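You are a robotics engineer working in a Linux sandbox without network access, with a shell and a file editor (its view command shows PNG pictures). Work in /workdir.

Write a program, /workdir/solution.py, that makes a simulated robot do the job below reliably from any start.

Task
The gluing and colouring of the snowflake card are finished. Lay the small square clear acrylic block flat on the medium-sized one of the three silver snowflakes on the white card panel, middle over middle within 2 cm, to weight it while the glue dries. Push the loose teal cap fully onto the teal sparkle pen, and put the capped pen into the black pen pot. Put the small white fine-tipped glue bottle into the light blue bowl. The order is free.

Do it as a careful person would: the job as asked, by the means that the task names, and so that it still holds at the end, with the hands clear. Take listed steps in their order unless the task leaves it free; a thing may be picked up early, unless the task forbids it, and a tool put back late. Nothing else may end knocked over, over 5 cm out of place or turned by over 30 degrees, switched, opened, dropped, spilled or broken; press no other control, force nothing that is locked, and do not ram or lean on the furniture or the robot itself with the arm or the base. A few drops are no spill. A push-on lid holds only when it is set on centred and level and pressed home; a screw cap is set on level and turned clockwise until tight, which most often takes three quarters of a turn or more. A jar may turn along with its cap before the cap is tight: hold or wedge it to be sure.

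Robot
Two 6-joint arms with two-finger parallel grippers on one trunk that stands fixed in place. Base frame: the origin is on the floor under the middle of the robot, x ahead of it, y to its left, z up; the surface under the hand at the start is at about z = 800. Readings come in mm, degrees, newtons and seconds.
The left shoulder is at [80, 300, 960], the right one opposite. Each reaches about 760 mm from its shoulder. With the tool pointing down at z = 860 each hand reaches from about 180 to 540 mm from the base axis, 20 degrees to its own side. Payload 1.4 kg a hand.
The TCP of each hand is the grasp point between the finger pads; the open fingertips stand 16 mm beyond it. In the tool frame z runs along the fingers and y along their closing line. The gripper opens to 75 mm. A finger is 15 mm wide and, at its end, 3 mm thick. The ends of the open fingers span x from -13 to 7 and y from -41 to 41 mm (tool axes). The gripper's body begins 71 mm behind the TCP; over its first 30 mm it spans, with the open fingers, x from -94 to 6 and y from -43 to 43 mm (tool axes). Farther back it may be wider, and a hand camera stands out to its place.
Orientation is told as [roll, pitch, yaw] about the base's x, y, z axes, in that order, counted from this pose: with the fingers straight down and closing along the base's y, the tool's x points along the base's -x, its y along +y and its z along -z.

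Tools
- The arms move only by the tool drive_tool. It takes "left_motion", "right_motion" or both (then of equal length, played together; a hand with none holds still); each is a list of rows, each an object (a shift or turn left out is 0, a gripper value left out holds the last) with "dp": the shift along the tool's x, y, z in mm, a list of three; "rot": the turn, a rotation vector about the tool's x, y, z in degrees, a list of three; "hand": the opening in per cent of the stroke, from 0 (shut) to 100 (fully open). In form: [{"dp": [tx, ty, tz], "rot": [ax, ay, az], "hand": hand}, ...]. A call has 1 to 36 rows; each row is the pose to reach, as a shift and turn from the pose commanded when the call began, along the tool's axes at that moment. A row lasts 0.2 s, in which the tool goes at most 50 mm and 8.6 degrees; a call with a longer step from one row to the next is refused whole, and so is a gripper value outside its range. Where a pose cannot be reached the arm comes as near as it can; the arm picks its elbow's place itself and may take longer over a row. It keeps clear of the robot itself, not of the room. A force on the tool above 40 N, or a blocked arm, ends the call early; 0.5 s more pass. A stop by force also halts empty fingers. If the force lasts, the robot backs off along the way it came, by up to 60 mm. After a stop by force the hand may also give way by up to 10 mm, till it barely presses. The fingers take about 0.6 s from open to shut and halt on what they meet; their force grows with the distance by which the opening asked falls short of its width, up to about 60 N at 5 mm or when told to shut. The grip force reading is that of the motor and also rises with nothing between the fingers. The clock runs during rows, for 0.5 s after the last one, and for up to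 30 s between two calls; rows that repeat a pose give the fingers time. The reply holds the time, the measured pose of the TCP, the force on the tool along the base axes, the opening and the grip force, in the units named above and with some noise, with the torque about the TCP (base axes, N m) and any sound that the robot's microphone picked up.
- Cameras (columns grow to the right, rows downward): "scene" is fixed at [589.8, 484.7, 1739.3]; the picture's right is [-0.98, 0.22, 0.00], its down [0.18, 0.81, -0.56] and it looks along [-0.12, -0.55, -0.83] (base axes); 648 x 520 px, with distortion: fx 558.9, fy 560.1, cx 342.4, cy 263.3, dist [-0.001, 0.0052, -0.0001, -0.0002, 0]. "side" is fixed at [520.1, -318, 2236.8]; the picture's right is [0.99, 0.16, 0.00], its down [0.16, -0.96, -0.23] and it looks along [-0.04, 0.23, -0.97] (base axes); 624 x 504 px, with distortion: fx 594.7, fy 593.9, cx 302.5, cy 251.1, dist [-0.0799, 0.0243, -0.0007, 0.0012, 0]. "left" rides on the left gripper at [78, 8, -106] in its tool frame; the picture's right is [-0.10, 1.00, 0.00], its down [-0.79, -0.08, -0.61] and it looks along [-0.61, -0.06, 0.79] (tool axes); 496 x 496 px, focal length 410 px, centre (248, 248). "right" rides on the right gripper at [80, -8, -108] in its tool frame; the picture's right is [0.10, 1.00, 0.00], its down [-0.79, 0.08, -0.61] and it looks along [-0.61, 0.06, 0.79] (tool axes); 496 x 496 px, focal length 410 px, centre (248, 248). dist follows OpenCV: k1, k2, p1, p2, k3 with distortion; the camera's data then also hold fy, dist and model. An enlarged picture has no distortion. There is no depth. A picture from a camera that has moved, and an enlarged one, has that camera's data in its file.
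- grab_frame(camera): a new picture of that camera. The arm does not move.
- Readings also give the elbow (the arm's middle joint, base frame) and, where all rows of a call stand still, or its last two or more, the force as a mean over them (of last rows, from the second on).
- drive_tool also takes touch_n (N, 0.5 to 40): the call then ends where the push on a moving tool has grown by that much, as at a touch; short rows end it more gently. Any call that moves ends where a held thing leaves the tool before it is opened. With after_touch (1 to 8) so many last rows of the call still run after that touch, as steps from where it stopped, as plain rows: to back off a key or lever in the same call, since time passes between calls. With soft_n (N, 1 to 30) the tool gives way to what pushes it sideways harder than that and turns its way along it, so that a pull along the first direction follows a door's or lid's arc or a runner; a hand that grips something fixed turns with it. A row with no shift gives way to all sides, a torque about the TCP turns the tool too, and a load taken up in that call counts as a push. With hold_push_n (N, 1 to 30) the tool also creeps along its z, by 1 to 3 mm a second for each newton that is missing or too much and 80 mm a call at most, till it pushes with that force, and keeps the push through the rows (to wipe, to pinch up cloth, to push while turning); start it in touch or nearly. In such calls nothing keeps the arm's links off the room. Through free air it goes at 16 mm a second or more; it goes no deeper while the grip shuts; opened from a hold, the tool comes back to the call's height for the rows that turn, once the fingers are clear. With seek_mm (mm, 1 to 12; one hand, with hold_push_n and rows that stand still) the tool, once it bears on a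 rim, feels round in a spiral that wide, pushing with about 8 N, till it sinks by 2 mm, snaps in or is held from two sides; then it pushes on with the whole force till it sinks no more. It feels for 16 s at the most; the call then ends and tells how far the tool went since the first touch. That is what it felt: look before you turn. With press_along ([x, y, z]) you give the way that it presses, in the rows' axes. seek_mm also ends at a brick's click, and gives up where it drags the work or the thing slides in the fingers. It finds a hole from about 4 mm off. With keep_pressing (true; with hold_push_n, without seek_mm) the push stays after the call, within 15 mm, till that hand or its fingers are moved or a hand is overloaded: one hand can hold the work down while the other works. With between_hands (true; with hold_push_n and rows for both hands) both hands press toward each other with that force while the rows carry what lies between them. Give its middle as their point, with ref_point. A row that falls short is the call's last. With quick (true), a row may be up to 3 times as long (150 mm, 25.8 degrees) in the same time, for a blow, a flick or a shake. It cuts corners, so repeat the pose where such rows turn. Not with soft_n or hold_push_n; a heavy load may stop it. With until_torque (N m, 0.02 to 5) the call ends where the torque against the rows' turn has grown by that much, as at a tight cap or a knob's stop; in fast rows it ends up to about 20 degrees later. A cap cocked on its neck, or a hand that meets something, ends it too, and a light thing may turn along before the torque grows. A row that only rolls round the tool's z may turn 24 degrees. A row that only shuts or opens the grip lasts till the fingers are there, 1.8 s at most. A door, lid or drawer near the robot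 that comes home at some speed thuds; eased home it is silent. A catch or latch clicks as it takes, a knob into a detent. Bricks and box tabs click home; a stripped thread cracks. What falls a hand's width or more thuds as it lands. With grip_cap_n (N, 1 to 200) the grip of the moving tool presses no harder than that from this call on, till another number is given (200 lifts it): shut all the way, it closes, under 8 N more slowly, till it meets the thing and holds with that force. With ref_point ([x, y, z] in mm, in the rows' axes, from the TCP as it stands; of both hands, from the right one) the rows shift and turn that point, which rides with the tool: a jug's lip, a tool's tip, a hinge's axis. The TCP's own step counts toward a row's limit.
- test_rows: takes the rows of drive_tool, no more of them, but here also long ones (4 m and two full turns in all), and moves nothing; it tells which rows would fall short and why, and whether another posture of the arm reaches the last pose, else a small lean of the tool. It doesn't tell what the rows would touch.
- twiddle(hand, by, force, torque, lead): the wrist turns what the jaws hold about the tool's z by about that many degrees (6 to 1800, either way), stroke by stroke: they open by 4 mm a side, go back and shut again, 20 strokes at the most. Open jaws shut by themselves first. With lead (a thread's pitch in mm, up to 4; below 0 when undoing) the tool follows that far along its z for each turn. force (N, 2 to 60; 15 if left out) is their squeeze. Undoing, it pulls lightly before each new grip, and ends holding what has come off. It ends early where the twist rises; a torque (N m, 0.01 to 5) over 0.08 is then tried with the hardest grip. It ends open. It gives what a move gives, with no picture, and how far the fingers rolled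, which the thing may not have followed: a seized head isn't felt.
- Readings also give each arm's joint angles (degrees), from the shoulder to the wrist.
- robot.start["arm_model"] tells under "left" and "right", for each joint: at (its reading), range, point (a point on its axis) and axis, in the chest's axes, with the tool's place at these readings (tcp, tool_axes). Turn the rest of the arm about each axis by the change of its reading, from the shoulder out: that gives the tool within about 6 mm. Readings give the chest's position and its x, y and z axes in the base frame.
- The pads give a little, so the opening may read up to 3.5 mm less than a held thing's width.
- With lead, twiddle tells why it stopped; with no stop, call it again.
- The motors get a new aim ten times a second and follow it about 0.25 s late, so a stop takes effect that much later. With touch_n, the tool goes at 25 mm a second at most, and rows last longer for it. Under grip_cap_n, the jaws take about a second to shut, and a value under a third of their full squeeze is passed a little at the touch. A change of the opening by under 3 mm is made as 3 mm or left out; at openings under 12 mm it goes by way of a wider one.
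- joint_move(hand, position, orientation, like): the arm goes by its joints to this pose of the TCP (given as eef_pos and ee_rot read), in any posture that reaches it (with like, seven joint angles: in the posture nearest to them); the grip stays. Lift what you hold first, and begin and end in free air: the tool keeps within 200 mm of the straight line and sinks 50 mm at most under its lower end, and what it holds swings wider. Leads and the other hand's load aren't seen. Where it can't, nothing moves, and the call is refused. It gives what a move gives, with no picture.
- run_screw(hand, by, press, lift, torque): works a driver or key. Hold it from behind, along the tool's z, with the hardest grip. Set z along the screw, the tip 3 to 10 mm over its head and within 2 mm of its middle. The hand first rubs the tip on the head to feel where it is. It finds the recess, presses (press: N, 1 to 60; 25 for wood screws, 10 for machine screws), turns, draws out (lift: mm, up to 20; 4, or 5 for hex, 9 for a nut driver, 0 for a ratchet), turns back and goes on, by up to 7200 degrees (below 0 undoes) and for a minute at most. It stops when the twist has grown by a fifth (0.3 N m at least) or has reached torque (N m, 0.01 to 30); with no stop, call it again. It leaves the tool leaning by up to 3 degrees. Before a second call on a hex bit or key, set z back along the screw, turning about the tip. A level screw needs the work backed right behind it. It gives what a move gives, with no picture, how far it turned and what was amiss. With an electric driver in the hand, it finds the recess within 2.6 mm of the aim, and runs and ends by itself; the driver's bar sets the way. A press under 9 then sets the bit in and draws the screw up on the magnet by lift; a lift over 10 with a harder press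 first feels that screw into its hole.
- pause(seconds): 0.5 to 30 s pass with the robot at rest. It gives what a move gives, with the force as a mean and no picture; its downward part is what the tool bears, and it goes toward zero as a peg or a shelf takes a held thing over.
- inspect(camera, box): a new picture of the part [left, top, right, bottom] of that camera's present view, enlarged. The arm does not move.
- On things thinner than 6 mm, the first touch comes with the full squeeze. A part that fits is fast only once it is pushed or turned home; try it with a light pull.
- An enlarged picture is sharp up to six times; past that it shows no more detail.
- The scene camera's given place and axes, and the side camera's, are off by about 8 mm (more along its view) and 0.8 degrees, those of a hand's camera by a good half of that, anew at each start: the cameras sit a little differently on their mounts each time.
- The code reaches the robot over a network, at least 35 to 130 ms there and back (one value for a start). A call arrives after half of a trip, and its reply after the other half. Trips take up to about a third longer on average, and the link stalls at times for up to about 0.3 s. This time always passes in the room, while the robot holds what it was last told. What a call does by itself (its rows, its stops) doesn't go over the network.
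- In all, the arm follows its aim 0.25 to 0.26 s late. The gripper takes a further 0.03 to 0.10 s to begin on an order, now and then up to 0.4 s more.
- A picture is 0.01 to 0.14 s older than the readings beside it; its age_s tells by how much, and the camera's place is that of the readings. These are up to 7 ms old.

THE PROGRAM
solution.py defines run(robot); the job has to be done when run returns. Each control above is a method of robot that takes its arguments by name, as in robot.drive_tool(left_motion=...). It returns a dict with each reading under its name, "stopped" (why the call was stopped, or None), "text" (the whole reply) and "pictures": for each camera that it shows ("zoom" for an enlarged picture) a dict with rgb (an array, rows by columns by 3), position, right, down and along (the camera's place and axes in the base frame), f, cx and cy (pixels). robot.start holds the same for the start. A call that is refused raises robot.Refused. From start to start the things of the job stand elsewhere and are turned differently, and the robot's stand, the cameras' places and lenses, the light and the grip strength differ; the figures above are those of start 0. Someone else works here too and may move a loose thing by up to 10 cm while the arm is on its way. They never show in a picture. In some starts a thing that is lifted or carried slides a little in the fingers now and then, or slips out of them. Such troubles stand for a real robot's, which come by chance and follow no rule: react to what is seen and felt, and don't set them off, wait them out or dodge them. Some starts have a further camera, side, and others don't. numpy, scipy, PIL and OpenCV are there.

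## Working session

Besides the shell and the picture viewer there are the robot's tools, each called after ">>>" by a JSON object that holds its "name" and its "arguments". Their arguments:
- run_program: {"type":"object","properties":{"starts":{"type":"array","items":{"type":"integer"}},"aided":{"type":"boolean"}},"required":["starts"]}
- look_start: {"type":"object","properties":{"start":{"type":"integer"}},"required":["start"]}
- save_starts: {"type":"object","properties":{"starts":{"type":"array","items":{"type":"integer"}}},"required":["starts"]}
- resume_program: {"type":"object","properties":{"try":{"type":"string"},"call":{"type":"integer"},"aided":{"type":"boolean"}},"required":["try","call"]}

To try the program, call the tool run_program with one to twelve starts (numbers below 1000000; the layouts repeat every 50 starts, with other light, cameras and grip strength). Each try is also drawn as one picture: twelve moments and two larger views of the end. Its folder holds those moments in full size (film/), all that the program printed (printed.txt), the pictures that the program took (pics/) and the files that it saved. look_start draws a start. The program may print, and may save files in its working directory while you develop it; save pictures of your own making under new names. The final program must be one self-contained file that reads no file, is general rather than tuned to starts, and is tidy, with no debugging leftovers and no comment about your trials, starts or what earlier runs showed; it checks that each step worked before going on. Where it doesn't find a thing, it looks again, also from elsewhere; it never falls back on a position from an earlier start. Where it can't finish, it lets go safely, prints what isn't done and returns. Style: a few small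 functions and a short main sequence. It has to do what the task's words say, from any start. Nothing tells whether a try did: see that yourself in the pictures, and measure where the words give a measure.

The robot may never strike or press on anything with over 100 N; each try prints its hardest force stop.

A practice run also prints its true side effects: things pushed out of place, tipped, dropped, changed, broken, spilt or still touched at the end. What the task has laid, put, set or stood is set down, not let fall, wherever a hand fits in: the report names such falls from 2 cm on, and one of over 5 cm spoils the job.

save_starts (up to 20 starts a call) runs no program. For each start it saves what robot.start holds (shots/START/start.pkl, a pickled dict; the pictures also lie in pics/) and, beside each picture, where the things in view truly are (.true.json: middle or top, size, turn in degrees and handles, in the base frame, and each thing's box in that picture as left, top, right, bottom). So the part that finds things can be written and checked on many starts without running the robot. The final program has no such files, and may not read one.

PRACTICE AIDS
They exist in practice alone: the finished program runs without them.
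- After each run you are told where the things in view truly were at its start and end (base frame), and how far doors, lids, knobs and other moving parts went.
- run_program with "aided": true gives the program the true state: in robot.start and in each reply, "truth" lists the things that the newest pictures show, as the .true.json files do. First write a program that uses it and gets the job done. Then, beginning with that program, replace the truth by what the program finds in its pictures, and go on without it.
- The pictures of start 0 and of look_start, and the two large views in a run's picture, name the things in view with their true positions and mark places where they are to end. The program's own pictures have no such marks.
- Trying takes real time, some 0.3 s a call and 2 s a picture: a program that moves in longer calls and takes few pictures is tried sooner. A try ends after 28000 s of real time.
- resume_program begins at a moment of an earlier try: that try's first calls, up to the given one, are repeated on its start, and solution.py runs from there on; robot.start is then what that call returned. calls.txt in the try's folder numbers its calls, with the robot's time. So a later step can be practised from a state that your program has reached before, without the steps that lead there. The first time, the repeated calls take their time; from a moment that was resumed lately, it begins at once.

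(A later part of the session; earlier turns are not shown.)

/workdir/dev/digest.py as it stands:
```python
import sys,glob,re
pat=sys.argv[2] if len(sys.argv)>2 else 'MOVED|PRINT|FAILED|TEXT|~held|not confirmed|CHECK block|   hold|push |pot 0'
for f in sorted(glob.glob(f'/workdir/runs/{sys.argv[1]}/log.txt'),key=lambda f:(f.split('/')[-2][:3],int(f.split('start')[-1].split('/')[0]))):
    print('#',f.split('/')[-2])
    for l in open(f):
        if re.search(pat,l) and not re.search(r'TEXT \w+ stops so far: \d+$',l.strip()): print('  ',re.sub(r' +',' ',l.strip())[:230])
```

>>> {"name": "run_program", "arguments": {"starts": [129,87,79,133,34,105,100,101,102,103,104,106], "aided": true}}

```text
start 129: the program ran to its end; ended at 509 s after 340 calls; force stops 0; side effects: none; picture: runs/057_start129/film.png
truly, at the start (base frame, mm): small acrylic block middle [521.0, -43.0, 805.0], turned -5.0 degrees; medium silver snowflake middle [727.0, 3.0, 804.0], turned -88.0 degrees; teal sparkle pen middle [495.0, 99.0, 806.0], turned -90.0 degrees; pen pot middle [446.0, 286.0, 849.0], turned 162.0 degrees; fine-tip glue bottle middle [575.0, -120.0, 812.0], turned -90.0 degrees; blue sorting bowl middle [443.0, -253.0, 821.0], turned -157.0 degrees; pen middle [420.0, 296.0, 875.0], turned -16.0 degrees; pencil middle [422.0, 265.0, 889.0], turned 43.0 degrees; pen middle [439.0, 314.0, 875.0], turned -78.0 degrees; pen middle [451.0, 258.0, 875.0], turned 98.0 degrees; marker pen middle [461.0, 279.0, 871.0], turned -92.0 degrees; pencil middle [470.0, 308.0, 889.0], turned -136.0 degrees; silver sparkle pen middle [664.0, -368.0, 806.0], turned 95.0 degrees; glue nozzle middle [615.0, -120.0, 812.0], turned -90.0 degrees; silver pen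 cap middle [669.0, -424.0, 806.0], turned 95.0 degrees; teal pen cap middle [560.0, 130.0, 820.0], turned -90.0 degrees
truly, at the end (base frame, mm): small acrylic block middle [727.0, -1.0, 809.0], turned 65.0 degrees; medium silver snowflake middle [727.0, 2.0, 804.0], turned -88.0 degrees; teal sparkle pen middle [441.0, 286.0, 873.0], turned -91.0 degrees; pen pot middle [446.0, 286.0, 849.0], turned 162.0 degrees; fine-tip glue bottle middle [445.0, -252.0, 828.0], turned -50.0 degrees; blue sorting bowl middle [443.0, -253.0, 821.0], turned -157.0 degrees; teal pen cap middle [441.0, 286.0, 929.0], turned -32.0 degrees; pencil middle [422.0, 265.0, 889.0], turned 43.0 degrees; pen middle [420.0, 296.0, 875.0], turned -16.0 degrees; pen middle [439.0, 314.0, 875.0], turned -78.0 degrees; pencil middle [470.0, 308.0, 889.0], turned -136.0 degrees; pen middle [451.0, 258.0, 875.0], turned 98.0 degrees; marker pen middle [461.0, 279.0, 871.0], turned -92.0 degrees; glue nozzle middle [474.0, -228.0, 840.0], turned -50.0 degrees

start 87: the program ran to its end; ended at 406 s after 282 calls; force stops 0; side effects: none; picture: runs/057_start87/film.png
truly, at the start (base frame, mm): small acrylic block middle [465.0, -12.0, 805.0], turned 15.0 degrees; medium silver snowflake middle [727.0, 3.0, 804.0], turned -88.0 degrees; teal sparkle pen middle [495.0, 99.0, 806.0], turned -90.0 degrees; pen pot middle [430.0, 299.0, 849.0], turned -129.0 degrees; fine-tip glue bottle middle [575.0, -120.0, 812.0], turned -90.0 degrees; blue sorting bowl middle [459.0, -268.0, 821.0], turned 54.0 degrees; pen middle [401.0, 302.0, 875.0], turned -9.0 degrees; pen middle [412.0, 278.0, 875.0], turned 53.0 degrees; pencil middle [418.0, 329.0, 889.0], turned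 -67.0 degrees; marker pen middle [442.0, 311.0, 871.0], turned -22.0 degrees; pencil middle [442.0, 269.0, 889.0], turned 112.0 degrees; pen middle [458.0, 294.0, 875.0], turned 167.0 degrees; silver sparkle pen middle [664.0, -368.0, 806.0], turned 95.0 degrees; glue nozzle middle [615.0, -120.0, 812.0], turned -90.0 degrees; silver pen cap middle [669.0, -424.0, 806.0], turned 95.0 degrees; teal pen cap middle [560.0, 130.0, 820.0], turned -90.0 degrees
truly, at the end (base frame, mm): small acrylic block middle [725.0, 1.0, 809.0], turned 23.0 degrees; medium silver snowflake middle [727.0, 3.0, 804.0], turned -88.0 degrees; teal sparkle pen middle [431.0, 298.0, 873.0], turned 20.0 degrees; pen pot middle [430.0, 299.0, 849.0], turned -129.0 degrees; fine-tip glue bottle middle [463.0, -270.0, 828.0], turned -90.0 degrees; blue sorting bowl middle [459.0, -268.0, 821.0], turned 54.0 degrees; teal pen cap middle [430.0, 298.0, 929.0], turned -55.0 degrees; pencil middle [418.0, 329.0, 889.0], turned -67.0 degrees; pen middle [401.0, 302.0, 875.0], turned -9.0 degrees; pen middle [412.0, 278.0, 875.0], turned 53.0 degrees; pencil middle [442.0, 269.0, 889.0], turned 112.0 degrees; marker pen middle [442.0, 311.0, 871.0], turned -22.0 degrees; pen middle [458.0, 294.0, 875.0], turned 167.0 degrees; glue nozzle middle [501.0, -269.0, 841.0], turned -90.0 degrees

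start 79: the program ran to its end; ended at 507 s after 321 calls; force stops 0; side effects: none; picture: runs/057_start79/film.png
truly, at the start (base frame, mm): small acrylic block middle [521.0, -43.0, 805.0], turned -5.0 degrees; medium silver snowflake middle [727.0, 3.0, 804.0], turned -88.0 degrees; teal sparkle pen middle [495.0, 99.0, 806.0], turned -90.0 degrees; pen pot middle [446.0, 286.0, 849.0], turned 162.0 degrees; fine-tip glue bottle middle [575.0, -120.0, 812.0], turned -90.0 degrees; blue sorting bowl middle [443.0, -253.0, 821.0], turned -157.0 degrees; pen middle [420.0, 296.0, 875.0], turned -16.0 degrees; pencil middle [422.0, 265.0, 889.0], turned 43.0 degrees; pen middle [439.0, 314.0, 875.0], turned -78.0 degrees; pen middle [451.0, 258.0, 875.0], turned 98.0 degrees; marker pen middle [461.0, 279.0, 871.0], turned -92.0 degrees; pencil middle [470.0, 308.0, 889.0], turned -136.0 degrees; silver sparkle pen middle [664.0, -368.0, 806.0], turned 95.0 degrees; glue nozzle middle [615.0, -120.0, 812.0], turned -90.0 degrees; silver pen cap middle [669.0, -424.0, 806.0], turned 95.0 degrees; teal pen cap middle [560.0, 130.0, 820.0], turned -90.0 degrees
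truly, at the end (base frame, mm): small acrylic block middle [728.0, 1.0, 809.0], turned 66.0 degrees; medium silver snowflake middle [727.0, 2.0, 804.0], turned -88.0 degrees; teal sparkle pen middle [443.0, 288.0, 873.0], turned -80.0 degrees; pen pot middle [446.0, 286.0, 849.0], turned 162.0 degrees; fine-tip glue bottle middle [449.0, -249.0, 829.0], turned -50.0 degrees; blue sorting bowl middle [443.0, -253.0, 821.0], turned -157.0 degrees; teal pen cap middle [443.0, 288.0, 929.0], turned -109.0 degrees; pencil middle [422.0, 265.0, 889.0], turned 43.0 degrees; pen middle [420.0, 296.0, 875.0], turned -16.0 degrees; pen middle [439.0, 314.0, 875.0], turned -78.0 degrees; pencil middle [470.0, 308.0, 889.0], turned -136.0 degrees; pen middle [451.0, 258.0, 875.0], turned 98.0 degrees; marker pen middle [461.0, 279.0, 871.0], turned -92.0 degrees; glue nozzle middle [477.0, -225.0, 842.0], turned -50.0 degrees

start 133: the program ran to its end; ended at 470 s after 326 calls; force stops 0; side effects: none; picture: runs/057_start133/film.png
truly, at the start (base frame, mm): small acrylic block middle [584.0, -53.0, 805.0], turned -15.0 degrees; medium silver snowflake middle [727.0, 3.0, 804.0], turned -88.0 degrees; teal sparkle pen middle [495.0, 99.0, 806.0], turned -90.0 degrees; pen pot middle [520.0, 251.0, 849.0], turned 130.0 degrees; fine-tip glue bottle middle [575.0, -120.0, 812.0], turned -90.0 degrees; blue sorting bowl middle [541.0, -339.0, 821.0], turned 139.0 degrees; pencil middle [489.0, 245.0, 889.0], turned 11.0 degrees; pen middle [502.0, 273.0, 875.0], turned -48.0 degrees; pen middle [510.0, 225.0, 875.0], turned 66.0 degrees; pen middle [528.0, 278.0, 875.0], turned -110.0 degrees; marker pen middle [529.0, 237.0, 871.0], turned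 -123.0 degrees; pencil middle [551.0, 257.0, 889.0], turned -168.0 degrees; silver sparkle pen middle [664.0, -368.0, 806.0], turned 95.0 degrees; glue nozzle middle [615.0, -120.0, 812.0], turned -90.0 degrees; teal pen cap middle [560.0, 130.0, 820.0], turned -90.0 degrees; silver pen cap middle [669.0, -424.0, 806.0], turned 95.0 degrees
truly, at the end (base frame, mm): small acrylic block middle [720.0, 6.0, 809.0], turned -24.0 degrees; medium silver snowflake middle [727.0, 2.0, 804.0], turned -88.0 degrees; teal sparkle pen middle [523.0, 257.0, 873.0], turned -56.0 degrees; pen pot middle [520.0, 251.0, 849.0], turned 130.0 degrees; fine-tip glue bottle middle [542.0, -342.0, 828.0], turned -90.0 degrees; blue sorting bowl middle [541.0, -339.0, 821.0], turned 139.0 degrees; teal pen cap middle [523.0, 257.0, 929.0], turned -162.0 degrees; pencil middle [489.0, 245.0, 889.0], turned 11.0 degrees; pen middle [502.0, 273.0, 875.0], turned -48.0 degrees; pen middle [528.0, 278.0, 875.0], turned -110.0 degrees; pen middle [510.0, 225.0, 875.0], turned 66.0 degrees; pencil middle [551.0, 257.0, 889.0], turned -168.0 degrees; marker pen middle [529.0, 237.0, 871.0], turned -123.0 degrees; glue nozzle middle [580.0, -341.0, 840.0], turned -90.0 degrees

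start 34: the program ran to its end; ended at 467 s after 326 calls; force stops 0; side effects: none; picture: runs/057_start34/film.png
truly, at the start (base frame, mm): small acrylic block middle [469.0, -6.0, 805.0], turned -131.0 degrees; medium silver snowflake middle [627.0, 53.0, 804.0], turned -88.0 degrees; teal sparkle pen middle [395.0, 149.0, 806.0], turned -90.0 degrees; pen pot middle [393.0, 289.0, 849.0], turned 154.0 degrees; fine-tip glue bottle middle [475.0, -70.0, 812.0], turned -90.0 degrees; blue sorting bowl middle [441.0, -226.0, 821.0], turned -95.0 degrees; pencil middle [419.0, 307.0, 889.0], turned -144.0 degrees; large acrylic block middle [555.0, 325.0, 806.0], turned -82.0 degrees; marker pen middle [407.0, 280.0, 871.0], turned -99.0 degrees; pen middle [390.0, 318.0, 875.0], turned -86.0 degrees; pen middle [394.0, 261.0, 875.0], turned 90.0 degrees; pen middle [368.0, 302.0, 875.0], turned -24.0 degrees; teal pen cap middle [460.0, 180.0, 820.0], turned -90.0 degrees; pencil middle [367.0, 271.0, 889.0], turned 35.0 degrees; cream note card middle [655.0, 325.0, 800.0], turned -87.0 degrees; white background card middle [570.0, 450.0, 800.0], turned -94.0 degrees
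truly, at the end (base frame, mm): small acrylic block middle [626.0, 54.0, 809.0], turned -114.0 degrees; medium silver snowflake middle [627.0, 53.0, 804.0], turned -88.0 degrees; teal sparkle pen middle [394.0, 289.0, 873.0], turned -17.0 degrees; pen pot middle [393.0, 289.0, 849.0], turned 154.0 degrees; fine-tip glue bottle middle [440.0, -227.0, 827.0], turned -90.0 degrees; blue sorting bowl middle [441.0, -226.0, 821.0], turned -95.0 degrees; teal pen cap middle [394.0, 289.0, 929.0], turned -168.0 degrees; pencil middle [367.0, 271.0, 889.0], turned 35.0 degrees; pen middle [368.0, 302.0, 875.0], turned -24.0 degrees; pen middle [390.0, 318.0, 875.0], turned -86.0 degrees; pencil middle [419.0, 307.0, 889.0], turned -144.0 degrees; pen middle [394.0, 261.0, 875.0], turned 90.0 degrees; marker pen middle [407.0, 280.0, 871.0], turned -102.0 degrees; glue nozzle middle [478.0, -227.0, 839.0], turned -90.0 degrees; large acrylic block middle [555.0, 325.0, 806.0], turned -82.0 degrees; silver sparkle pen middle [564.0, -318.0, 806.0], turned 95.0 degrees

start 105: the program ran to its end; ended at 431 s after 289 calls; force stops 0; side effects: none; picture: runs/057_start105/film.png
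truly, at the start (base frame, mm): small acrylic block middle [505.0, -4.0, 805.0], turned 43.0 degrees; medium silver snowflake middle [727.0, 53.0, 804.0], turned -88.0 degrees; teal sparkle pen middle [495.0, 149.0, 806.0], turned -90.0 degrees; pen pot middle [445.0, 312.0, 849.0], turned 27.0 degrees; fine-tip glue bottle middle [575.0, -70.0, 812.0], turned -90.0 degrees; blue sorting bowl middle [451.0, -131.0, 821.0], turned -5.0 degrees; pen middle [422.0, 328.0, 875.0], turned -37.0 degrees; marker pen middle [429.0, 307.0, 871.0], turned 133.0 degrees; pencil middle [444.0, 280.0, 889.0], turned 89.0 degrees; pencil middle [447.0, 344.0, 889.0], turned -92.0 degrees; pen middle [470.0, 297.0, 875.0], turned 147.0 degrees; pen middle [471.0, 324.0, 875.0], turned -151.0 degrees; silver sparkle pen middle [664.0, -318.0, 806.0], turned 95.0 degrees; teal pen cap middle [560.0, 180.0, 820.0], turned -90.0 degrees; silver pen cap middle [669.0, -374.0, 806.0], turned 95.0 degrees; gold sparkle pen middle [701.0, -322.0, 806.0], turned 98.0 degrees
truly, at the end (base frame, mm): small acrylic block middle [723.0, 54.0, 809.0], turned 69.0 degrees; medium silver snowflake middle [727.0, 53.0, 804.0], turned -88.0 degrees; teal sparkle pen middle [451.0, 314.0, 873.0], turned 3.0 degrees; pen pot middle [445.0, 312.0, 849.0], turned 27.0 degrees; fine-tip glue bottle middle [451.0, -133.0, 827.0], turned -92.0 degrees; blue sorting bowl middle [451.0, -131.0, 821.0], turned -5.0 degrees; teal pen cap middle [451.0, 314.0, 929.0], turned -85.0 degrees; pen middle [422.0, 328.0, 875.0], turned -37.0 degrees; pencil middle [447.0, 344.0, 889.0], turned -92.0 degrees; pencil middle [444.0, 280.0, 889.0], turned 89.0 degrees; marker pen middle [429.0, 307.0, 871.0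], turned 133.0 degrees; pen middle [471.0, 324.0, 875.0], turned -151.0 degrees; pen middle [470.0, 297.0, 875.0], turned 147.0 degrees; glue nozzle middle [489.0, -134.0, 839.0], turned -92.0 degrees

start 100: the program ran to its end; ended at 430 s after 287 calls; force stops 0; side effects: none; picture: runs/057_start100/film.png
truly, at the start (base frame, mm): small acrylic block middle [452.0, -39.0, 805.0], turned -28.0 degrees; medium silver snowflake middle [727.0, 3.0, 804.0], turned -88.0 degrees; teal sparkle pen middle [495.0, 99.0, 806.0], turned -90.0 degrees; pen pot middle [446.0, 280.0, 849.0], turned 5.0 degrees; fine-tip glue bottle middle [575.0, -120.0, 812.0], turned -90.0 degrees; blue sorting bowl middle [487.0, -332.0, 821.0], turned 37.0 degrees; pen middle [430.0, 304.0, 875.0], turned -59.0 degrees; marker pen middle [429.0, 281.0, 871.0], turned 112.0 degrees; pencil middle [433.0, 251.0, 889.0], turned 67.0 degrees; pencil middle [459.0, 309.0, 889.0], turned -114.0 degrees; pen middle [463.0, 257.0, 875.0], turned 125.0 degrees; pen middle [474.0, 282.0, 875.0], turned -173.0 degrees; silver sparkle pen middle [664.0, -368.0, 806.0], turned 95.0 degrees; glue nozzle middle [615.0, -120.0, 812.0], turned -90.0 degrees; silver pen cap middle [669.0, -424.0, 806.0], turned 95.0 degrees; teal pen cap middle [560.0, 130.0, 820.0], turned -90.0 degrees
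truly, at the end (base frame, mm): small acrylic block middle [724.0, 3.0, 809.0], turned -26.0 degrees; medium silver snowflake middle [727.0, 3.0, 804.0], turned -88.0 degrees; teal sparkle pen middle [454.0, 281.0, 873.0], turned -7.0 degrees; pen pot middle [446.0, 280.0, 849.0], turned 5.0 degrees; fine-tip glue bottle middle [490.0, -332.0, 828.0], turned -90.0 degrees; blue sorting bowl middle [487.0, -332.0, 821.0], turned 37.0 degrees; teal pen cap middle [454.0, 281.0, 929.0], turned -99.0 degrees; pen middle [430.0, 304.0, 875.0], turned -59.0 degrees; pencil middle [433.0, 251.0, 889.0], turned 67.0 degrees; pencil middle [459.0, 309.0, 889.0], turned -114.0 degrees; marker pen middle [429.0, 281.0, 871.0], turned 112.0 degrees; pen middle [463.0, 257.0, 875.0], turned 125.0 degrees; pen middle [474.0, 282.0, 875.0], turned -173.0 degrees; glue nozzle middle [527.0, -332.0, 840.0], turned -90.0 degrees

start 101: the program ran to its end; ended at 400 s after 281 calls; force stops 0; side effects: none; picture: runs/057_start101/film.png
truly, at the start (base frame, mm): small acrylic block middle [462.0, -12.0, 805.0], turned 119.0 degrees; medium silver snowflake middle [627.0, 53.0, 804.0], turned -88.0 degrees; teal sparkle pen middle [395.0, 149.0, 806.0], turned -90.0 degrees; pen pot middle [455.0, 393.0, 849.0], turned -88.0 degrees; fine-tip glue bottle middle [475.0, -70.0, 812.0], turned -90.0 degrees; blue sorting bowl middle [311.0, -175.0, 821.0], turned -164.0 degrees; pen middle [431.0, 377.0, 875.0], turned 32.0 degrees; pencil middle [427.0, 407.0, 889.0], turned -26.0 degrees; pen middle [455.0, 365.0, 875.0], turned 94.0 degrees; silver sparkle pen middle [564.0, -318.0, 806.0], turned 95.0 degrees; marker pen middle [456.0, 410.0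, 871.0], turned 19.0 degrees; pencil middle [483.0, 378.0, 889.0], turned 153.0 degrees; pen middle [479.0, 407.0, 875.0], turned -152.0 degrees; silver pen cap middle [569.0, -374.0, 806.0], turned 95.0 degrees; teal pen cap middle [460.0, 180.0, 820.0], turned -90.0 degrees; gold sparkle pen middle [601.0, -322.0, 806.0], turned 98.0 degrees
truly, at the end (base frame, mm): small acrylic block middle [625.0, 52.0, 809.0], turned 156.0 degrees; medium silver snowflake middle [627.0, 53.0, 804.0], turned -88.0 degrees; teal sparkle pen middle [458.0, 384.0, 873.0], turned 8.0 degrees; pen pot middle [455.0, 393.0, 849.0], turned -88.0 degrees; fine-tip glue bottle middle [311.0, -176.0, 827.0], turned -1.0 degrees; blue sorting bowl middle [311.0, -175.0, 821.0], turned -164.0 degrees; teal pen cap middle [458.0, 384.0, 929.0], turned -8.0 degrees; pencil middle [427.0, 407.0, 889.0], turned -26.0 degrees; pen middle [431.0, 377.0, 875.0], turned 32.0 degrees; pen middle [455.0, 365.0, 875.0], turned 94.0 degrees; pencil middle [483.0, 378.0, 889.0], turned 153.0 degrees; marker pen middle [456.0, 410.0, 871.0], turned 19.0 degrees; pen middle [479.0, 407.0, 875.0], turned -152.0 degrees; glue nozzle middle [311.0, -138.0, 839.0], turned -1.0 degrees; large acrylic block middle [555.0, 325.0, 806.0], turned -82.0 degrees; silver sparkle pen middle [564.0, -318.0, 806.0], turned 95.0 degrees

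start 102: the program ran to its end; ended at 400 s after 289 calls; force stops 0; side effects: none; picture: runs/057_start102/film.png
truly, at the start (base frame, mm): small acrylic block middle [472.0, -49.0, 805.0], turned 103.0 degrees; medium silver snowflake middle [727.0, 3.0, 804.0], turned -88.0 degrees; teal sparkle pen middle [495.0, 99.0, 806.0], turned -90.0 degrees; pen pot middle [505.0, 321.0, 849.0], turned -76.0 degrees; fine-tip glue bottle middle [575.0, -120.0, 812.0], turned -90.0 degrees; blue sorting bowl middle [576.0, -382.0, 821.0], turned 98.0 degrees; pencil middle [474.0, 329.0, 889.0], turned -14.0 degrees; pen middle [485.0, 300.0, 875.0], turned 44.0 degrees; marker pen middle [503.0, 338.0, 871.0], turned 30.0 degrees; pen middle [511.0, 294.0, 875.0], turned 106.0 degrees; pen middle [526.0, 340.0, 875.0], turned -140.0 degrees; pencil middle [536.0, 312.0, 889.0], turned 165.0 degrees; silver sparkle pen middle [664.0, -368.0, 806.0], turned 95.0 degrees; glue nozzle middle [615.0, -120.0, 812.0], turned -90.0 degrees; silver pen cap middle [669.0, -424.0, 806.0], turned 95.0 degrees; teal pen cap middle [560.0, 130.0, 820.0], turned -90.0 degrees
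truly, at the end (base frame, mm): small acrylic block middle [719.0, 0.0, 809.0], turned 115.0 degrees; medium silver snowflake middle [728.0, 3.0, 804.0], turned -88.0 degrees; teal sparkle pen middle [506.0, 314.0, 873.0], turned -18.0 degrees; pen pot middle [505.0, 321.0, 849.0], turned -76.0 degrees; fine-tip glue bottle middle [577.0, -381.0, 828.0], turned -90.0 degrees; blue sorting bowl middle [576.0, -382.0, 821.0], turned 98.0 degrees; pencil middle [474.0, 329.0, 889.0], turned -14.0 degrees; teal pen cap middle [506.0, 314.0, 929.0], turned -56.0 degrees; pen middle [485.0, 300.0, 875.0], turned 44.0 degrees; marker pen middle [503.0, 338.0, 871.0], turned 31.0 degrees; pen middle [511.0, 294.0, 875.0], turned 106.0 degrees; pen middle [526.0, 340.0, 875.0], turned -140.0 degrees; pencil middle [536.0, 312.0, 889.0], turned 165.0 degrees; glue nozzle middle [615.0, -381.0, 839.0], turned -90.0 degrees

start 103: the program ran to its end; ended at 433 s after 309 calls; force stops 0; side effects: none; picture: runs/057_start103/film.png
truly, at the start (base frame, mm): small acrylic block middle [481.0, -26.0, 805.0], turned 19.0 degrees; medium silver snowflake middle [727.0, 3.0, 804.0], turned -88.0 degrees; teal sparkle pen middle [495.0, 99.0, 806.0], turned -90.0 degrees; pen pot middle [453.0, 313.0, 849.0], turned 66.0 degrees; fine-tip glue bottle middle [575.0, -120.0, 812.0], turned -90.0 degrees; blue sorting bowl middle [520.0, -359.0, 821.0], turned -27.0 degrees; pen middle [425.0, 311.0, 875.0], turned 2.0 degrees; pencil middle [434.0, 339.0, 889.0], turned -53.0 degrees; marker pen middle [444.0, 299.0, 871.0], turned 172.0 degrees; pen middle [465.0, 338.0, 875.0], turned -112.0 degrees; pencil middle [472.0, 287.0, 889.0], turned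 128.0 degrees; pen middle [481.0, 317.0, 875.0], turned -174.0 degrees; silver sparkle pen middle [664.0, -368.0, 806.0], turned 95.0 degrees; glue nozzle middle [615.0, -120.0, 812.0], turned -90.0 degrees; silver pen cap middle [669.0, -424.0, 806.0], turned 95.0 degrees; teal pen cap middle [560.0, 130.0, 820.0], turned -90.0 degrees
truly, at the end (base frame, mm): small acrylic block middle [722.0, 3.0, 809.0], turned -24.0 degrees; medium silver snowflake middle [727.0, 3.0, 804.0], turned -88.0 degrees; teal sparkle pen middle [458.0, 319.0, 873.0], turned 29.0 degrees; pen pot middle [453.0, 313.0, 849.0], turned 66.0 degrees; fine-tip glue bottle middle [520.0, -360.0, 827.0], turned -93.0 degrees; blue sorting bowl middle [520.0, -359.0, 821.0], turned -27.0 degrees; teal pen cap middle [458.0, 319.0, 929.0], turned -21.0 degrees; pencil middle [434.0, 339.0, 889.0], turned -53.0 degrees; pen middle [425.0, 311.0, 875.0], turned 2.0 degrees; marker pen middle [444.0, 299.0, 871.0], turned 173.0 degrees; pen middle [465.0, 338.0, 875.0], turned -112.0 degrees; pencil middle [472.0, 287.0, 889.0], turned 128.0 degrees; pen middle [481.0, 317.0, 875.0], turned -174.0 degrees; glue nozzle middle [558.0, -360.0, 839.0], turned -94.0 degrees

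start 104: the program ran to its end; ended at 423 s after 290 calls; force stops 0; side effects: none; picture: runs/057_start104/film.png
truly, at the start (base frame, mm): small acrylic block middle [459.0, -67.0, 805.0], turned 144.0 degrees; medium silver snowflake middle [677.0, -47.0, 804.0], turned -88.0 degrees; teal sparkle pen middle [445.0, 49.0, 806.0], turned -90.0 degrees; pen pot middle [396.0, 241.0, 849.0], turned -92.0 degrees; fine-tip glue bottle middle [525.0, -170.0, 812.0], turned -90.0 degrees; blue sorting bowl middle [413.0, -270.0, 821.0], turned -154.0 degrees; pen middle [421.0, 253.0, 875.0], turned -156.0 degrees; pencil middle [423.0, 224.0, 889.0], turned 149.0 degrees; marker pen middle [399.0, 257.0, 871.0], turned 14.0 degrees; pencil middle [369.0, 258.0, 889.0], turned -30.0 degrees; pen middle [394.0, 213.0, 875.0], turned 90.0 degrees; pen middle [371.0, 227.0, 875.0], turned 28.0 degrees; large acrylic block middle [605.0, 225.0, 806.0], turned -82.0 degrees; white background card middle [620.0, 350.0, 800.0], turned -94.0 degrees; glue nozzle middle [565.0, -170.0, 812.0], turned -90.0 degrees; teal pen cap middle [510.0, 80.0, 820.0], turned -90.0 degrees
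truly, at the end (base frame, mm): small acrylic block middle [674.0, -50.0, 809.0], turned -157.0 degrees; medium silver snowflake middle [677.0, -47.0, 804.0], turned -88.0 degrees; teal sparkle pen middle [403.0, 239.0, 873.0], turned -72.0 degrees; pen pot middle [396.0, 241.0, 849.0], turned -92.0 degrees; fine-tip glue bottle middle [412.0, -271.0, 827.0], turned -41.0 degrees; blue sorting bowl middle [413.0, -270.0, 821.0], turned -154.0 degrees; teal pen cap middle [403.0, 239.0, 929.0], turned -103.0 degrees; pencil middle [369.0, 258.0, 889.0], turned -30.0 degrees; pen middle [371.0, 227.0, 875.0], turned 28.0 degrees; marker pen middle [399.0, 257.0, 871.0], turned 14.0 degrees; pen middle [421.0, 253.0, 875.0], turned -156.0 degrees; pencil middle [423.0, 224.0, 889.0], turned 149.0 degrees; pen middle [394.0, 213.0, 875.0], turned 90.0 degrees; glue nozzle middle [436.0, -241.0, 838.0], turned -41.0 degrees; silver sparkle pen middle [614.0, -418.0, 806.0], turned 95.0 degrees; large acrylic block middle [605.0, 225.0, 806.0], turned -82.0 degrees

start 106: the program ran to its end; ended at 454 s after 316 calls; force stops 0; side effects: none; picture: runs/057_start106/film.png
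truly, at the start (base frame, mm): small acrylic block middle [410.0, 17.0, 805.0], turned -105.0 degrees; medium silver snowflake middle [677.0, 53.0, 804.0], turned -88.0 degrees; teal sparkle pen middle [445.0, 149.0, 806.0], turned -90.0 degrees; pen pot middle [485.0, 399.0, 849.0], turned 38.0 degrees; fine-tip glue bottle middle [525.0, -70.0, 812.0], turned -90.0 degrees; blue sorting bowl middle [457.0, -246.0, 821.0], turned -7.0 degrees; pen middle [459.0, 410.0, 875.0], turned -26.0 degrees; marker pen middle [471.0, 391.0, 871.0], turned 144.0 degrees; pencil middle [490.0, 367.0, 889.0], turned 100.0 degrees; pencil middle [480.0, 431.0, 889.0], turned -81.0 degrees; pen middle [512.0, 389.0, 875.0], turned 158.0 degrees; silver sparkle pen middle [614.0, -318.0, 806.0], turned 95.0 degrees; pen middle [508.0, 415.0, 875.0], turned -140.0 degrees; teal pen cap middle [510.0, 180.0, 820.0], turned -90.0 degrees; silver pen cap middle [619.0, -374.0, 806.0], turned 95.0 degrees; gold sparkle pen middle [651.0, -322.0, 806.0], turned 98.0 degrees
truly, at the end (base frame, mm): small acrylic block middle [679.0, 51.0, 809.0], turned -112.0 degrees; medium silver snowflake middle [677.0, 53.0, 804.0], turned -88.0 degrees; teal sparkle pen middle [489.0, 402.0, 873.0], turned 9.0 degrees; pen pot middle [485.0, 399.0, 849.0], turned 38.0 degrees; fine-tip glue bottle middle [458.0, -247.0, 828.0], turned -91.0 degrees; blue sorting bowl middle [457.0, -246.0, 821.0], turned -7.0 degrees; teal pen cap middle [489.0, 402.0, 929.0], turned -18.0 degrees; pen middle [459.0, 410.0, 875.0], turned -26.0 degrees; pencil middle [490.0, 367.0, 889.0], turned 100.0 degrees; pencil middle [480.0, 431.0, 889.0], turned -81.0 degrees; marker pen middle [471.0, 391.0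, 871.0], turned 144.0 degrees; pen middle [512.0, 389.0, 875.0], turned 158.0 degrees; pen middle [508.0, 415.0, 875.0], turned -140.0 degrees; glue nozzle middle [496.0, -247.0, 839.0], turned -91.0 degrees; large acrylic block middle [605.0, 325.0, 806.0], turned -82.0 degrees; silver sparkle pen middle [614.0, -318.0, 806.0], turned 95.0 degrees
```

```bash
cd /workdir; python3 dev/digest.py '057_*' 'MOVED|PRINT|CRASH|TEXT|~held|CHECK block|potmiss|blockfit' | grep -v "joint 4 at its end"
```

```text
# 057_start34
   248s PRINT Setback: the pen had to be moved first.
   potmiss 1/-4 1/-1 1/-1 0/1 0/-0 0/1 1/-1 0/-0 0/-0 1/4 1/1 1/-0
   blockfit [-0.9 1.6 5. ] 0.48
   blockfit [-0.2 1.9 5. ] 0.48
   CHECK block 0.48 seen [-0.2 1.9 5. ] true [-1. 1. 5.]
   467s PRINT Done.
# 057_start79
   potmiss 3/6 2/-0 0/-3 3/-4 0/0 0/0 0/1 1/-1 0/-0 0/0 1/2 0/5
   414s PRINT Setback: the left hand misses the block.
   ~MOVED small acrylic block [521. -43. 805.] -> [483. -81. 805.] yaw -4.0 tilt 0 between 404s and 430s
   blockfit [ 0.9 -1.6 5. ] 0.54
   blockfit [ 0.9 -1.6 5. ] 0.54
   CHECK block 0.54 seen [ 0.9 -1.6 5. ] true [ 1. -1. 5.]
   506s PRINT Done.
# 057_start87
   potmiss 1/-4 1/3 1/-2 1/3 2/-5 0/-0 1/-1 1/-1 0/0 1/2 1/-0 1/6
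   blockfit [-1.4 -1.6 5. ] 0.45
   blockfit [-1.4 -1.6 5. ] 0.44
   CHECK block 0.44 seen [-1.4 -1.6 5. ] true [-2. -2. 5.]
   406s PRINT Done.
# 057_start100
   potmiss 1/-3 1/2 3/-6 1/-0 1/-0 2/1 0/0 1/-0 1/-0 0/4 0/3 0/2
   blockfit [-2.1 0.5 5. ] 0.47
   blockfit [-2.1 0.5 5. ] 0.52
   CHECK block 0.52 seen [-2.1 0.5 5. ] true [-3. 0. 5.]
   429s PRINT Done.
# 057_start101
   potmiss 3/-1 2/2 1/1 3/-8 1/-1 1/0 1/0 1/0 1/-1 1/3 0/1 1/3
   blockfit [-1.6 -0.5 5. ] 0.48
   blockfit [-1.6 -0.5 5. ] 0.49
   CHECK block 0.49 seen [-1.6 -0.5 5. ] true [-2. -1. 5.]
   400s PRINT Done.
# 057_start102
   potmiss 2/-2 1/3 2/0 0/0 2/-8 1/-1 1/1 1/-0 1/0 2/3 1/-0 1/3
   blockfit [-7.4 -2.6 5. ] 0.49
   blockfit [-7.9 -2.9 5. ] 0.48
   CHECK block 0.48 seen [-7.9 -2.9 5. ] true [-9. -3. 5.]
   400s PRINT Done.
# 057_start103
   potmiss 2/-3 1/3 1/1 1/-2 2/-5 1/0 2/-1 0/1 1/2 1/0 1/-0 1/2
   blockfit [-4.3 1.4 5. ] 0.52
   blockfit [-4.3 1.4 5. ] 0.54
   CHECK block 0.54 seen [-4.3 1.4 5. ] true [-5. 0. 5.]
   433s PRINT Done.
# 057_start104
   potmiss 2/1 3/-3 1/1 0/-0 1/-0 1/-0 1/-1 1/1 2/1 1/3 1/1 2/1
   blockfit [-3.8 -2.4 5. ] 0.49
   blockfit [-3.8 -2.4 5. ] 0.45
   CHECK block 0.45 seen [-3.8 -2.4 5. ] true [-3. -3. 5.]
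   423s PRINT Done.
# 057_start105
   potmiss 4/1 1/-3 2/-5 1/1 0/1 0/-1 1/1 0/-1 1/-0 1/1 1/1 0/3
   blockfit [-4.2 1. 5. ] 0.45
   blockfit [-4.2 1. 5. ] 0.45
   CHECK block 0.45 seen [-4.2 1. 5. ] true [-4. 1. 5.]
   431s PRINT Done.
# 057_start106
   potmiss 3/7 1/-0 0/3 0/-1 1/0 3/-7 1/-1 0/0 1/1 2/0 1/2 1/-1
   387s PRINT Setback: the left hand misses the block.
   ~MOVED small acrylic block [410. 17. 805.] -> [496. -30. 805.] yaw -109.0 tilt 0 between 375s and 401s
   blockfit [ 2.3 -2.1 5. ] 0.56
   blockfit [ 2.3 -2.1 5. ] 0.54
   CHECK block 0.54 seen [ 2.3 -2.1 5. ] true [ 2. -2. 5.]
   454s PRINT Done.
# 057_start129
   ~held teal pen cap left off in tool by [ 2.7 0.3 -18.5] left 286.9
   312s PRINT Setback: the cap had to be moved first.
   ~held teal pen cap left off in tool by [-0.6 0.2 0.3] left 333.9
   potmiss 3/2 0/1 1/0 3/-6 1/1 2/0 1/1 0/0 1/-1 2/3 1/3 2/-3
   blockfit [-0. -3.3 5. ] 0.48
   blockfit [-0. -3.3 5. ] 0.51
   CHECK block 0.51 seen [-0. -3.3 5. ] true [ 0. -3. 5.]
   508s PRINT Done.
# 057_start133
   236s PRINT Setback: the pen had to be moved first.
   potmiss 2/2 1/2 1/-1 3/-6 1/1 1/1 1/-1 1/0 1/2 1/-1 1/1 1/4
   blockfit [-6.9 3.8 5. ] 0.5
   blockfit [-6.9 3.8 5. ] 0.46
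   CHECK block 0.46 seen [-6.9 3.8 5. ] true [-7. 4. 5.]
   470s PRINT Done.
```

```bash
cd /workdir && sed -n 1,200p runs/057_start129/log.txt | cut -c1-220 | grep -n -A28 "pass_pen"; echo; grep -B12 -A8 "had to be moved" runs/057_start133/log.txt | cut -c1-200; echo;  grep -B12 -A8 "had to be moved" runs/057_start34/log.txt | cut -c1-200
```

```text
39:== pass_pen 263s [-16. -31. 108.  62.  78. -11.] [ 17.   2.  74.  60. 102.   7.]
40-263s inspect scene cap@[561.7 116.5 805.3]/-87:0.64 -> cap@[561.7 116.5 805.3]/-86:0.63 cpu0.1
41-263s best_grasp cap@[561.7 116.5 805.3]/-86:0.63 ->  cpu0.0
42-263s best_grasp cap@[561.7 116.5 805.3]/-86:0.63 -> left h0 p60 a0.0 cpu2.4
43-  confirm cap 0.57 [-1.6  1.9  0. ]
44-  grip left 10.0 31.7 [560.7 122.9 817.8] [3.6, -0.7, 2.3]
45-   ~held teal pen cap left off in tool by [  2.7   0.3 -18.5] left 286.9
46-289s lift cap@[561.7 116.5 805.3]/-86:0.63 left h0 p60 a0.0 -> left cpu0.7
47-312s inspect scene cap@[447.3  35.8 805.3]/0:1.00 -> cap@[440.   34.2 805.3]/-96:0.59 cpu0.1
48-312s inspect scene cap@[439.9  34.  805.3]/-96:0.58 -> cap@[439.9  34.  805.3]/-96:0.65 cpu0.1
49-312s inspect scene cap@[441.2  47.5 820. ]/0:0.58 -> cap@[441.7  47.5 820. ]/0:0.65 cpu0.0
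50-== set_down 312s [-16. -31. 108.  62.  78. -10.] [ 17.   2.  74.  60. 102.   7.]
51-312s PRINT Setback: the cap had to be moved first.
52-317s inspect scene cap@[441.7  47.5 820. ]/0:0.65 -> cap@[441.7  47.5 820. ]/0:0.64 cpu0.0
53-317s best_grasp cap@[441.7  47.5 820. ]/0:0.64 -> left h-60 p61 a0 cpu0.2
54-  confirm cap 0.57 [0.  0.5 0. ]
55-  grip left 10.4 30.7 [440.2  52.3 840.7] [-6.4, 3.2, 1.9]
56-   ~held teal pen cap left off in tool by [-0.6  0.2  0.3] left 333.9
57-337s lift cap@[441.7  47.5 820. ]/0:0.64 left h-60 p61 a0 -> left cpu0.2
58-  creep 20 68/5.4 67/4.8 67/7.7 65/3.9 63/1.1 59/1.7 54/3.7 53/8.9 51/2.4 49/2.1 44/3.2 42/1.2 37/3.9 35/2.9 32/1.5 27/0.8 23/0.4 19/0.4 14/1.0 9/0.8 ang [0.7 2. ]
59-  capfit 0.59/0.59:3 0.59/0.58:1 0.59/0.56:2 0.56/0.59:0 0.57/0.58:0 0.58:0 0.59:2 0.57:2 0.56:1 0.55:1 0.56:2 0.57:2 0.58:2 0.53:5
60-  push 15.0 ['stopped', 'text', 'time', 'chest position', 'chest axes', 'truth', 'pictures', 'arm_model', 'heard']
61-== cap_pen 405s [ 7. 46. 56. 73. 24. 64.] [-15. -34. 109.  60.  79. -17.]
62-412s inspect scene pen pot@[446.5 285.5 898. ]/0:0.61 -> pen pot@[446.5 285.  898. ]/0:0.60 cpu0.1
63-  teal scene 0
64-  teal side 250
65-   hold pen [0.4, 0.48] [ 3.9 -3.1 -0.1  0.   0.7  1.5]
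66-   hold pen [0.42, 0.43] [ 0.4 -0.3  0.6  0.   0.   0. ]
67-  pot 5 est butt [-10.3   7.6 129.7] true butt [ -9.2   7.  129.6] mid [ -8.   7. 199.]

CHECK glue scene True 0.29 bowl 0.54
186s inspect scene bowl@[ 541.6 -339.6  841. ]/0:0.54 -> bowl@[ 541.6 -339.6  841. ]/0:0.55 cpu0.1
CHECK glue side True 0.48 bowl 0.55
186s inspect scene pen@[497.6  99.4 805.5]/90:0.65 -> pen@[497.6  99.4 805.5]/90:0.66 cpu0.5
186s best_grasp pen@[497.6  99.4 805.5]/90:0.66 ->  cpu0.1
186s best_grasp pen@[497.6  99.4 805.5]/90:0.66 -> right h0 p42 a0.0 cpu2.3
  confirm pen 0.35 [-2.  4.  0.]
  grip right 10.3 27.2 [495.6  96.  817.6] [2.3, 0.3, 1.7]
209s lift pen@[497.6  99.4 805.5]/90:0.66 right h0 p42 a0.0 -> right cpu0.4
236s inspect scene pen@[447.6   7.4 805.5]/0:1.00 -> pen@[448.1   5.4 805.5]/90:0.59 cpu0.4
236s inspect scene pen@[448.1   5.4 805.5]/90:0.51 -> pen@[448.1   5.4 805.5]/90:0.61 cpu0.5
== set_down 236s [-14. -31. 108.  62.  82. -11.] [-14. -29. 108.  63.  80. -12.]
236s PRINT Setback: the pen had to be moved first.
244s inspect scene pen@[448.1   5.4 805.5]/90:0.61 -> pen@[448.1   5.4 805.5]/90:0.61 cpu0.5
244s best_grasp pen@[448.1   5.4 805.5]/90:0.61 -> left h180 p80 a-20 cpu0.1
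  confirm pen 0.55 [-0.5 -1.5  0. ]
  grip left 10.6 27.1 [447.4  24.7 817.5] [0.5, -0.5, -0.1]
266s lift pen@[448.1   5.4 805.5]/90:0.61 left h180 p80 a-20 -> left cpu0.5
  grip right 10.6 51.9 [481.    6.9 979.6] [-2.4, -2.5, 2.6]
== pass_pen 301s [-15. -33. 109.  61.  81.  -9.] [14.  6. 70. 65. 99.  9.]
301s inspect scene cap@[563.1 129.9 820. ]/0:0.49 -> cap@[563.1 129.9 820. ]/0:0.49 cpu0.0

CHECK glue scene True 0.31 bowl 0.62
200s inspect scene bowl@[ 440.8 -226.   841. ]/0:0.62 -> bowl@[ 440.8 -226.   841. ]/0:0.62 cpu0.0
CHECK glue side True 0.43 bowl 0.62
200s inspect scene pen@[394.8 150.  805.5]/90:0.49 -> pen@[394.8 150.  805.5]/90:0.49 cpu0.5
200s best_grasp pen@[394.8 150.  805.5]/90:0.49 ->  cpu0.1
200s best_grasp pen@[394.8 150.  805.5]/90:0.49 -> right h0 p60 a0.0 cpu1.9
  confirm pen 0.49 [-0.5  3.5  0. ]
  grip right 10.5 27.3 [393.7 148.8 819.2] [-2.3, -3.8, 0.6]
222s lift pen@[394.8 150.  805.5]/90:0.49 right h0 p60 a0.0 -> right cpu0.4
248s inspect scene pen@[349.9   2.4 805.5]/0:1.00 -> pen@[349.7   1.7 805.5]/29:0.59 cpu0.4
248s inspect scene pen@[349.7   2.1 805.5]/29:0.55 -> pen@[349.7   2.1 805.5]/29:0.61 cpu0.4
== set_down 248s [-15. -31. 108.  62.  80. -11.] [-17. -34. 109.  61.  78. -10.]
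248s PRINT Setback: the pen had to be moved first.
256s inspect scene pen@[349.7   2.1 805.5]/29:0.61 -> pen@[349.7   2.1 805.5]/29:0.61 cpu0.4
256s best_grasp pen@[349.7   2.1 805.5]/29:0.61 -> left h0 p80 a10 cpu0.1
  confirm pen 0.56 [ 2.3 -2.1  0. ]
  grip left 10.5 27.2 [359.1   4.  818.8] [-0.6, 0.7, 0.7]
277s lift pen@[349.7   2.1 805.5]/29:0.61 left h0 p80 a10 -> left cpu0.5
  grip right 10.5 50.2 [ 376.6    6.  1032.3] [-3.2, -2.2, 0.7]
== pass_pen 309s [-18. -32. 108.  62.  77. -10.] [ 15.   2.  74.  61. 100.  13.]
309s inspect scene cap@[460.8 180.5 820. ]/0:0.47 -> cap@[460.8 180.5 820. ]/0:0.46 cpu0.0
```

```bash
cd /workdir && grep -h -B3 "inspect scene cap\|inspect scene block\|inspect scene pen@" runs/057_start129/log.txt | head -30 | cut -c1-200; grep -A8 "get_ready" runs/057_start129/log.txt | cut -c1-200; grep -c "had to be moved" runs/04[5-7]_*/log.txt runs/05[017]_*/log.txt | grep -v ":0"
```

```text
11s inspect scene pen pot@[432.  292.5 898. ]/0:0.61 -> pen pot@[432.5 293.  898. ]/0:0.60 cpu0.1
146s inspect scene pen pot@[432.5 293.  898. ]/0:0.60 -> pen pot@[446.5 285.5 898. ]/0:0.61 cpu0.1
146s inspect scene bowl@[ 444.7 -254.   841. ]/0:0.67 -> bowl@[ 444.7 -254.5  841. ]/0:0.67 cpu0.1
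146s inspect scene pen@[495.2  98.  805.5]/90:0.55 -> pen@[495.7  98.  805.5]/90:0.61 cpu0.5
146s inspect scene glue bottle@[ 572.7 -120.5  812. ]/0:0.48 -> glue bottle@[ 572.7 -121.   812. ]/0:0.51 cpu0.3
146s inspect scene glue bottle@[ 572.7 -121.   812. ]/1:0.45 -> glue bottle@[ 572.7 -121.   812. ]/0:0.50 cpu0.3
146s inspect scene block@[521.3 -42.5 805. ]/86:0.40 -> block@[521.8 -43.  805. ]/86:0.41 cpu0.1
146s inspect scene cap@[561.3 116.  805.3]/-86:0.56 -> cap@[561.7 116.5 805.3]/-87:0.64 cpu0.1
--
CHECK glue scene True 0.15 bowl 0.53
200s inspect scene bowl@[ 444.7 -254.5  841. ]/0:0.53 -> bowl@[ 444.7 -254.5  841. ]/0:0.53 cpu0.1
CHECK glue side True 0.3 bowl 0.53
200s inspect scene pen@[495.7  98.  805.5]/90:0.61 -> pen@[495.7  98.  805.5]/90:0.64 cpu0.6
--
222s lift pen@[495.7  98.  805.5]/90:0.64 left h180 p90 a-20 -> left cpu0.6
  grip right 10.4 54.9 [477.1   5.7 980. ] [0.4, 2.1, 2.1]
== pass_pen 263s [-16. -31. 108.  62.  78. -11.] [ 17.   2.  74.  60. 102.   7.]
263s inspect scene cap@[561.7 116.5 805.3]/-87:0.64 -> cap@[561.7 116.5 805.3]/-86:0.63 cpu0.1
--
  grip left 10.0 31.7 [560.7 122.9 817.8] [3.6, -0.7, 2.3]
   ~held teal pen cap left off in tool by [  2.7   0.3 -18.5] left 286.9
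289s lift cap@[561.7 116.5 805.3]/-86:0.63 left h0 p60 a0.0 -> left cpu0.7
312s inspect scene cap@[447.3  35.8 805.3]/0:1.00 -> cap@[440.   34.2 805.3]/-96:0.59 cpu0.1
312s inspect scene cap@[439.9  34.  805.3]/-96:0.58 -> cap@[439.9  34.  805.3]/-96:0.65 cpu0.1
312s inspect scene cap@[441.2  47.5 820. ]/0:0.58 -> cap@[441.7  47.5 820. ]/0:0.65 cpu0.0
== set_down 312s [-16. -31. 108.  62.  78. -10.] [ 17.   2.  74.  60. 102.   7.]
312s PRINT Setback: the cap had to be moved first.
317s inspect scene cap@[441.7  47.5 820. ]/0:0.65 -> cap@[441.7  47.5 820. ]/0:0.64 cpu0.0
--
  teal scene 421
== get_ready 146s [-15. -31. 109.  62.  80. -11.] [-14. -30. 107.  63.  81. -11.]
  pen pot 0.61 [ 0.5 -0.5] 0
  bowl 0.67 [ 1.7 -1.5] 0
  pen 0.61 [ 0.7 -1. ] 90
  glue bottle 0.51 [-2.3 -1. ] 0
  block 0.41 [0.8 0. ] 86
  cap 0.64 [  1.7 -13.5] -87
  fixed ('scene', array([ -2.6,   1.8, -13.9,   0.6,  -0.5,  -0.5])) ('side', array([-12.5,   1.4,   4.6,  -0.1,   0.6,  -0.5]))
CHECK glue scene False 0.03 bowl 0.67
runs/045_start60/log.txt:1
runs/045_start61/log.txt:1
runs/045_start62/log.txt:1
runs/046_start77/log.txt:1
runs/047_start83/log.txt:1
runs/047_start84/log.txt:1
runs/047_start88/log.txt:1
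runs/050_start112/log.txt:1
runs/050_start127/log.txt:1
runs/050_start33/log.txt:1
runs/050_start34/log.txt:1
runs/050_start77/log.txt:1
runs/050_start83/log.txt:1
runs/050_start84/log.txt:1
runs/051_start127/log.txt:1
runs/051_start133/log.txt:1
runs/051_start134/log.txt:1
runs/051_start34/log.txt:1
runs/051_start77/log.txt:1
runs/051_start84/log.txt:1
runs/057_start129/log.txt:1
runs/057_start133/log.txt:1
runs/057_start34/log.txt:1
```

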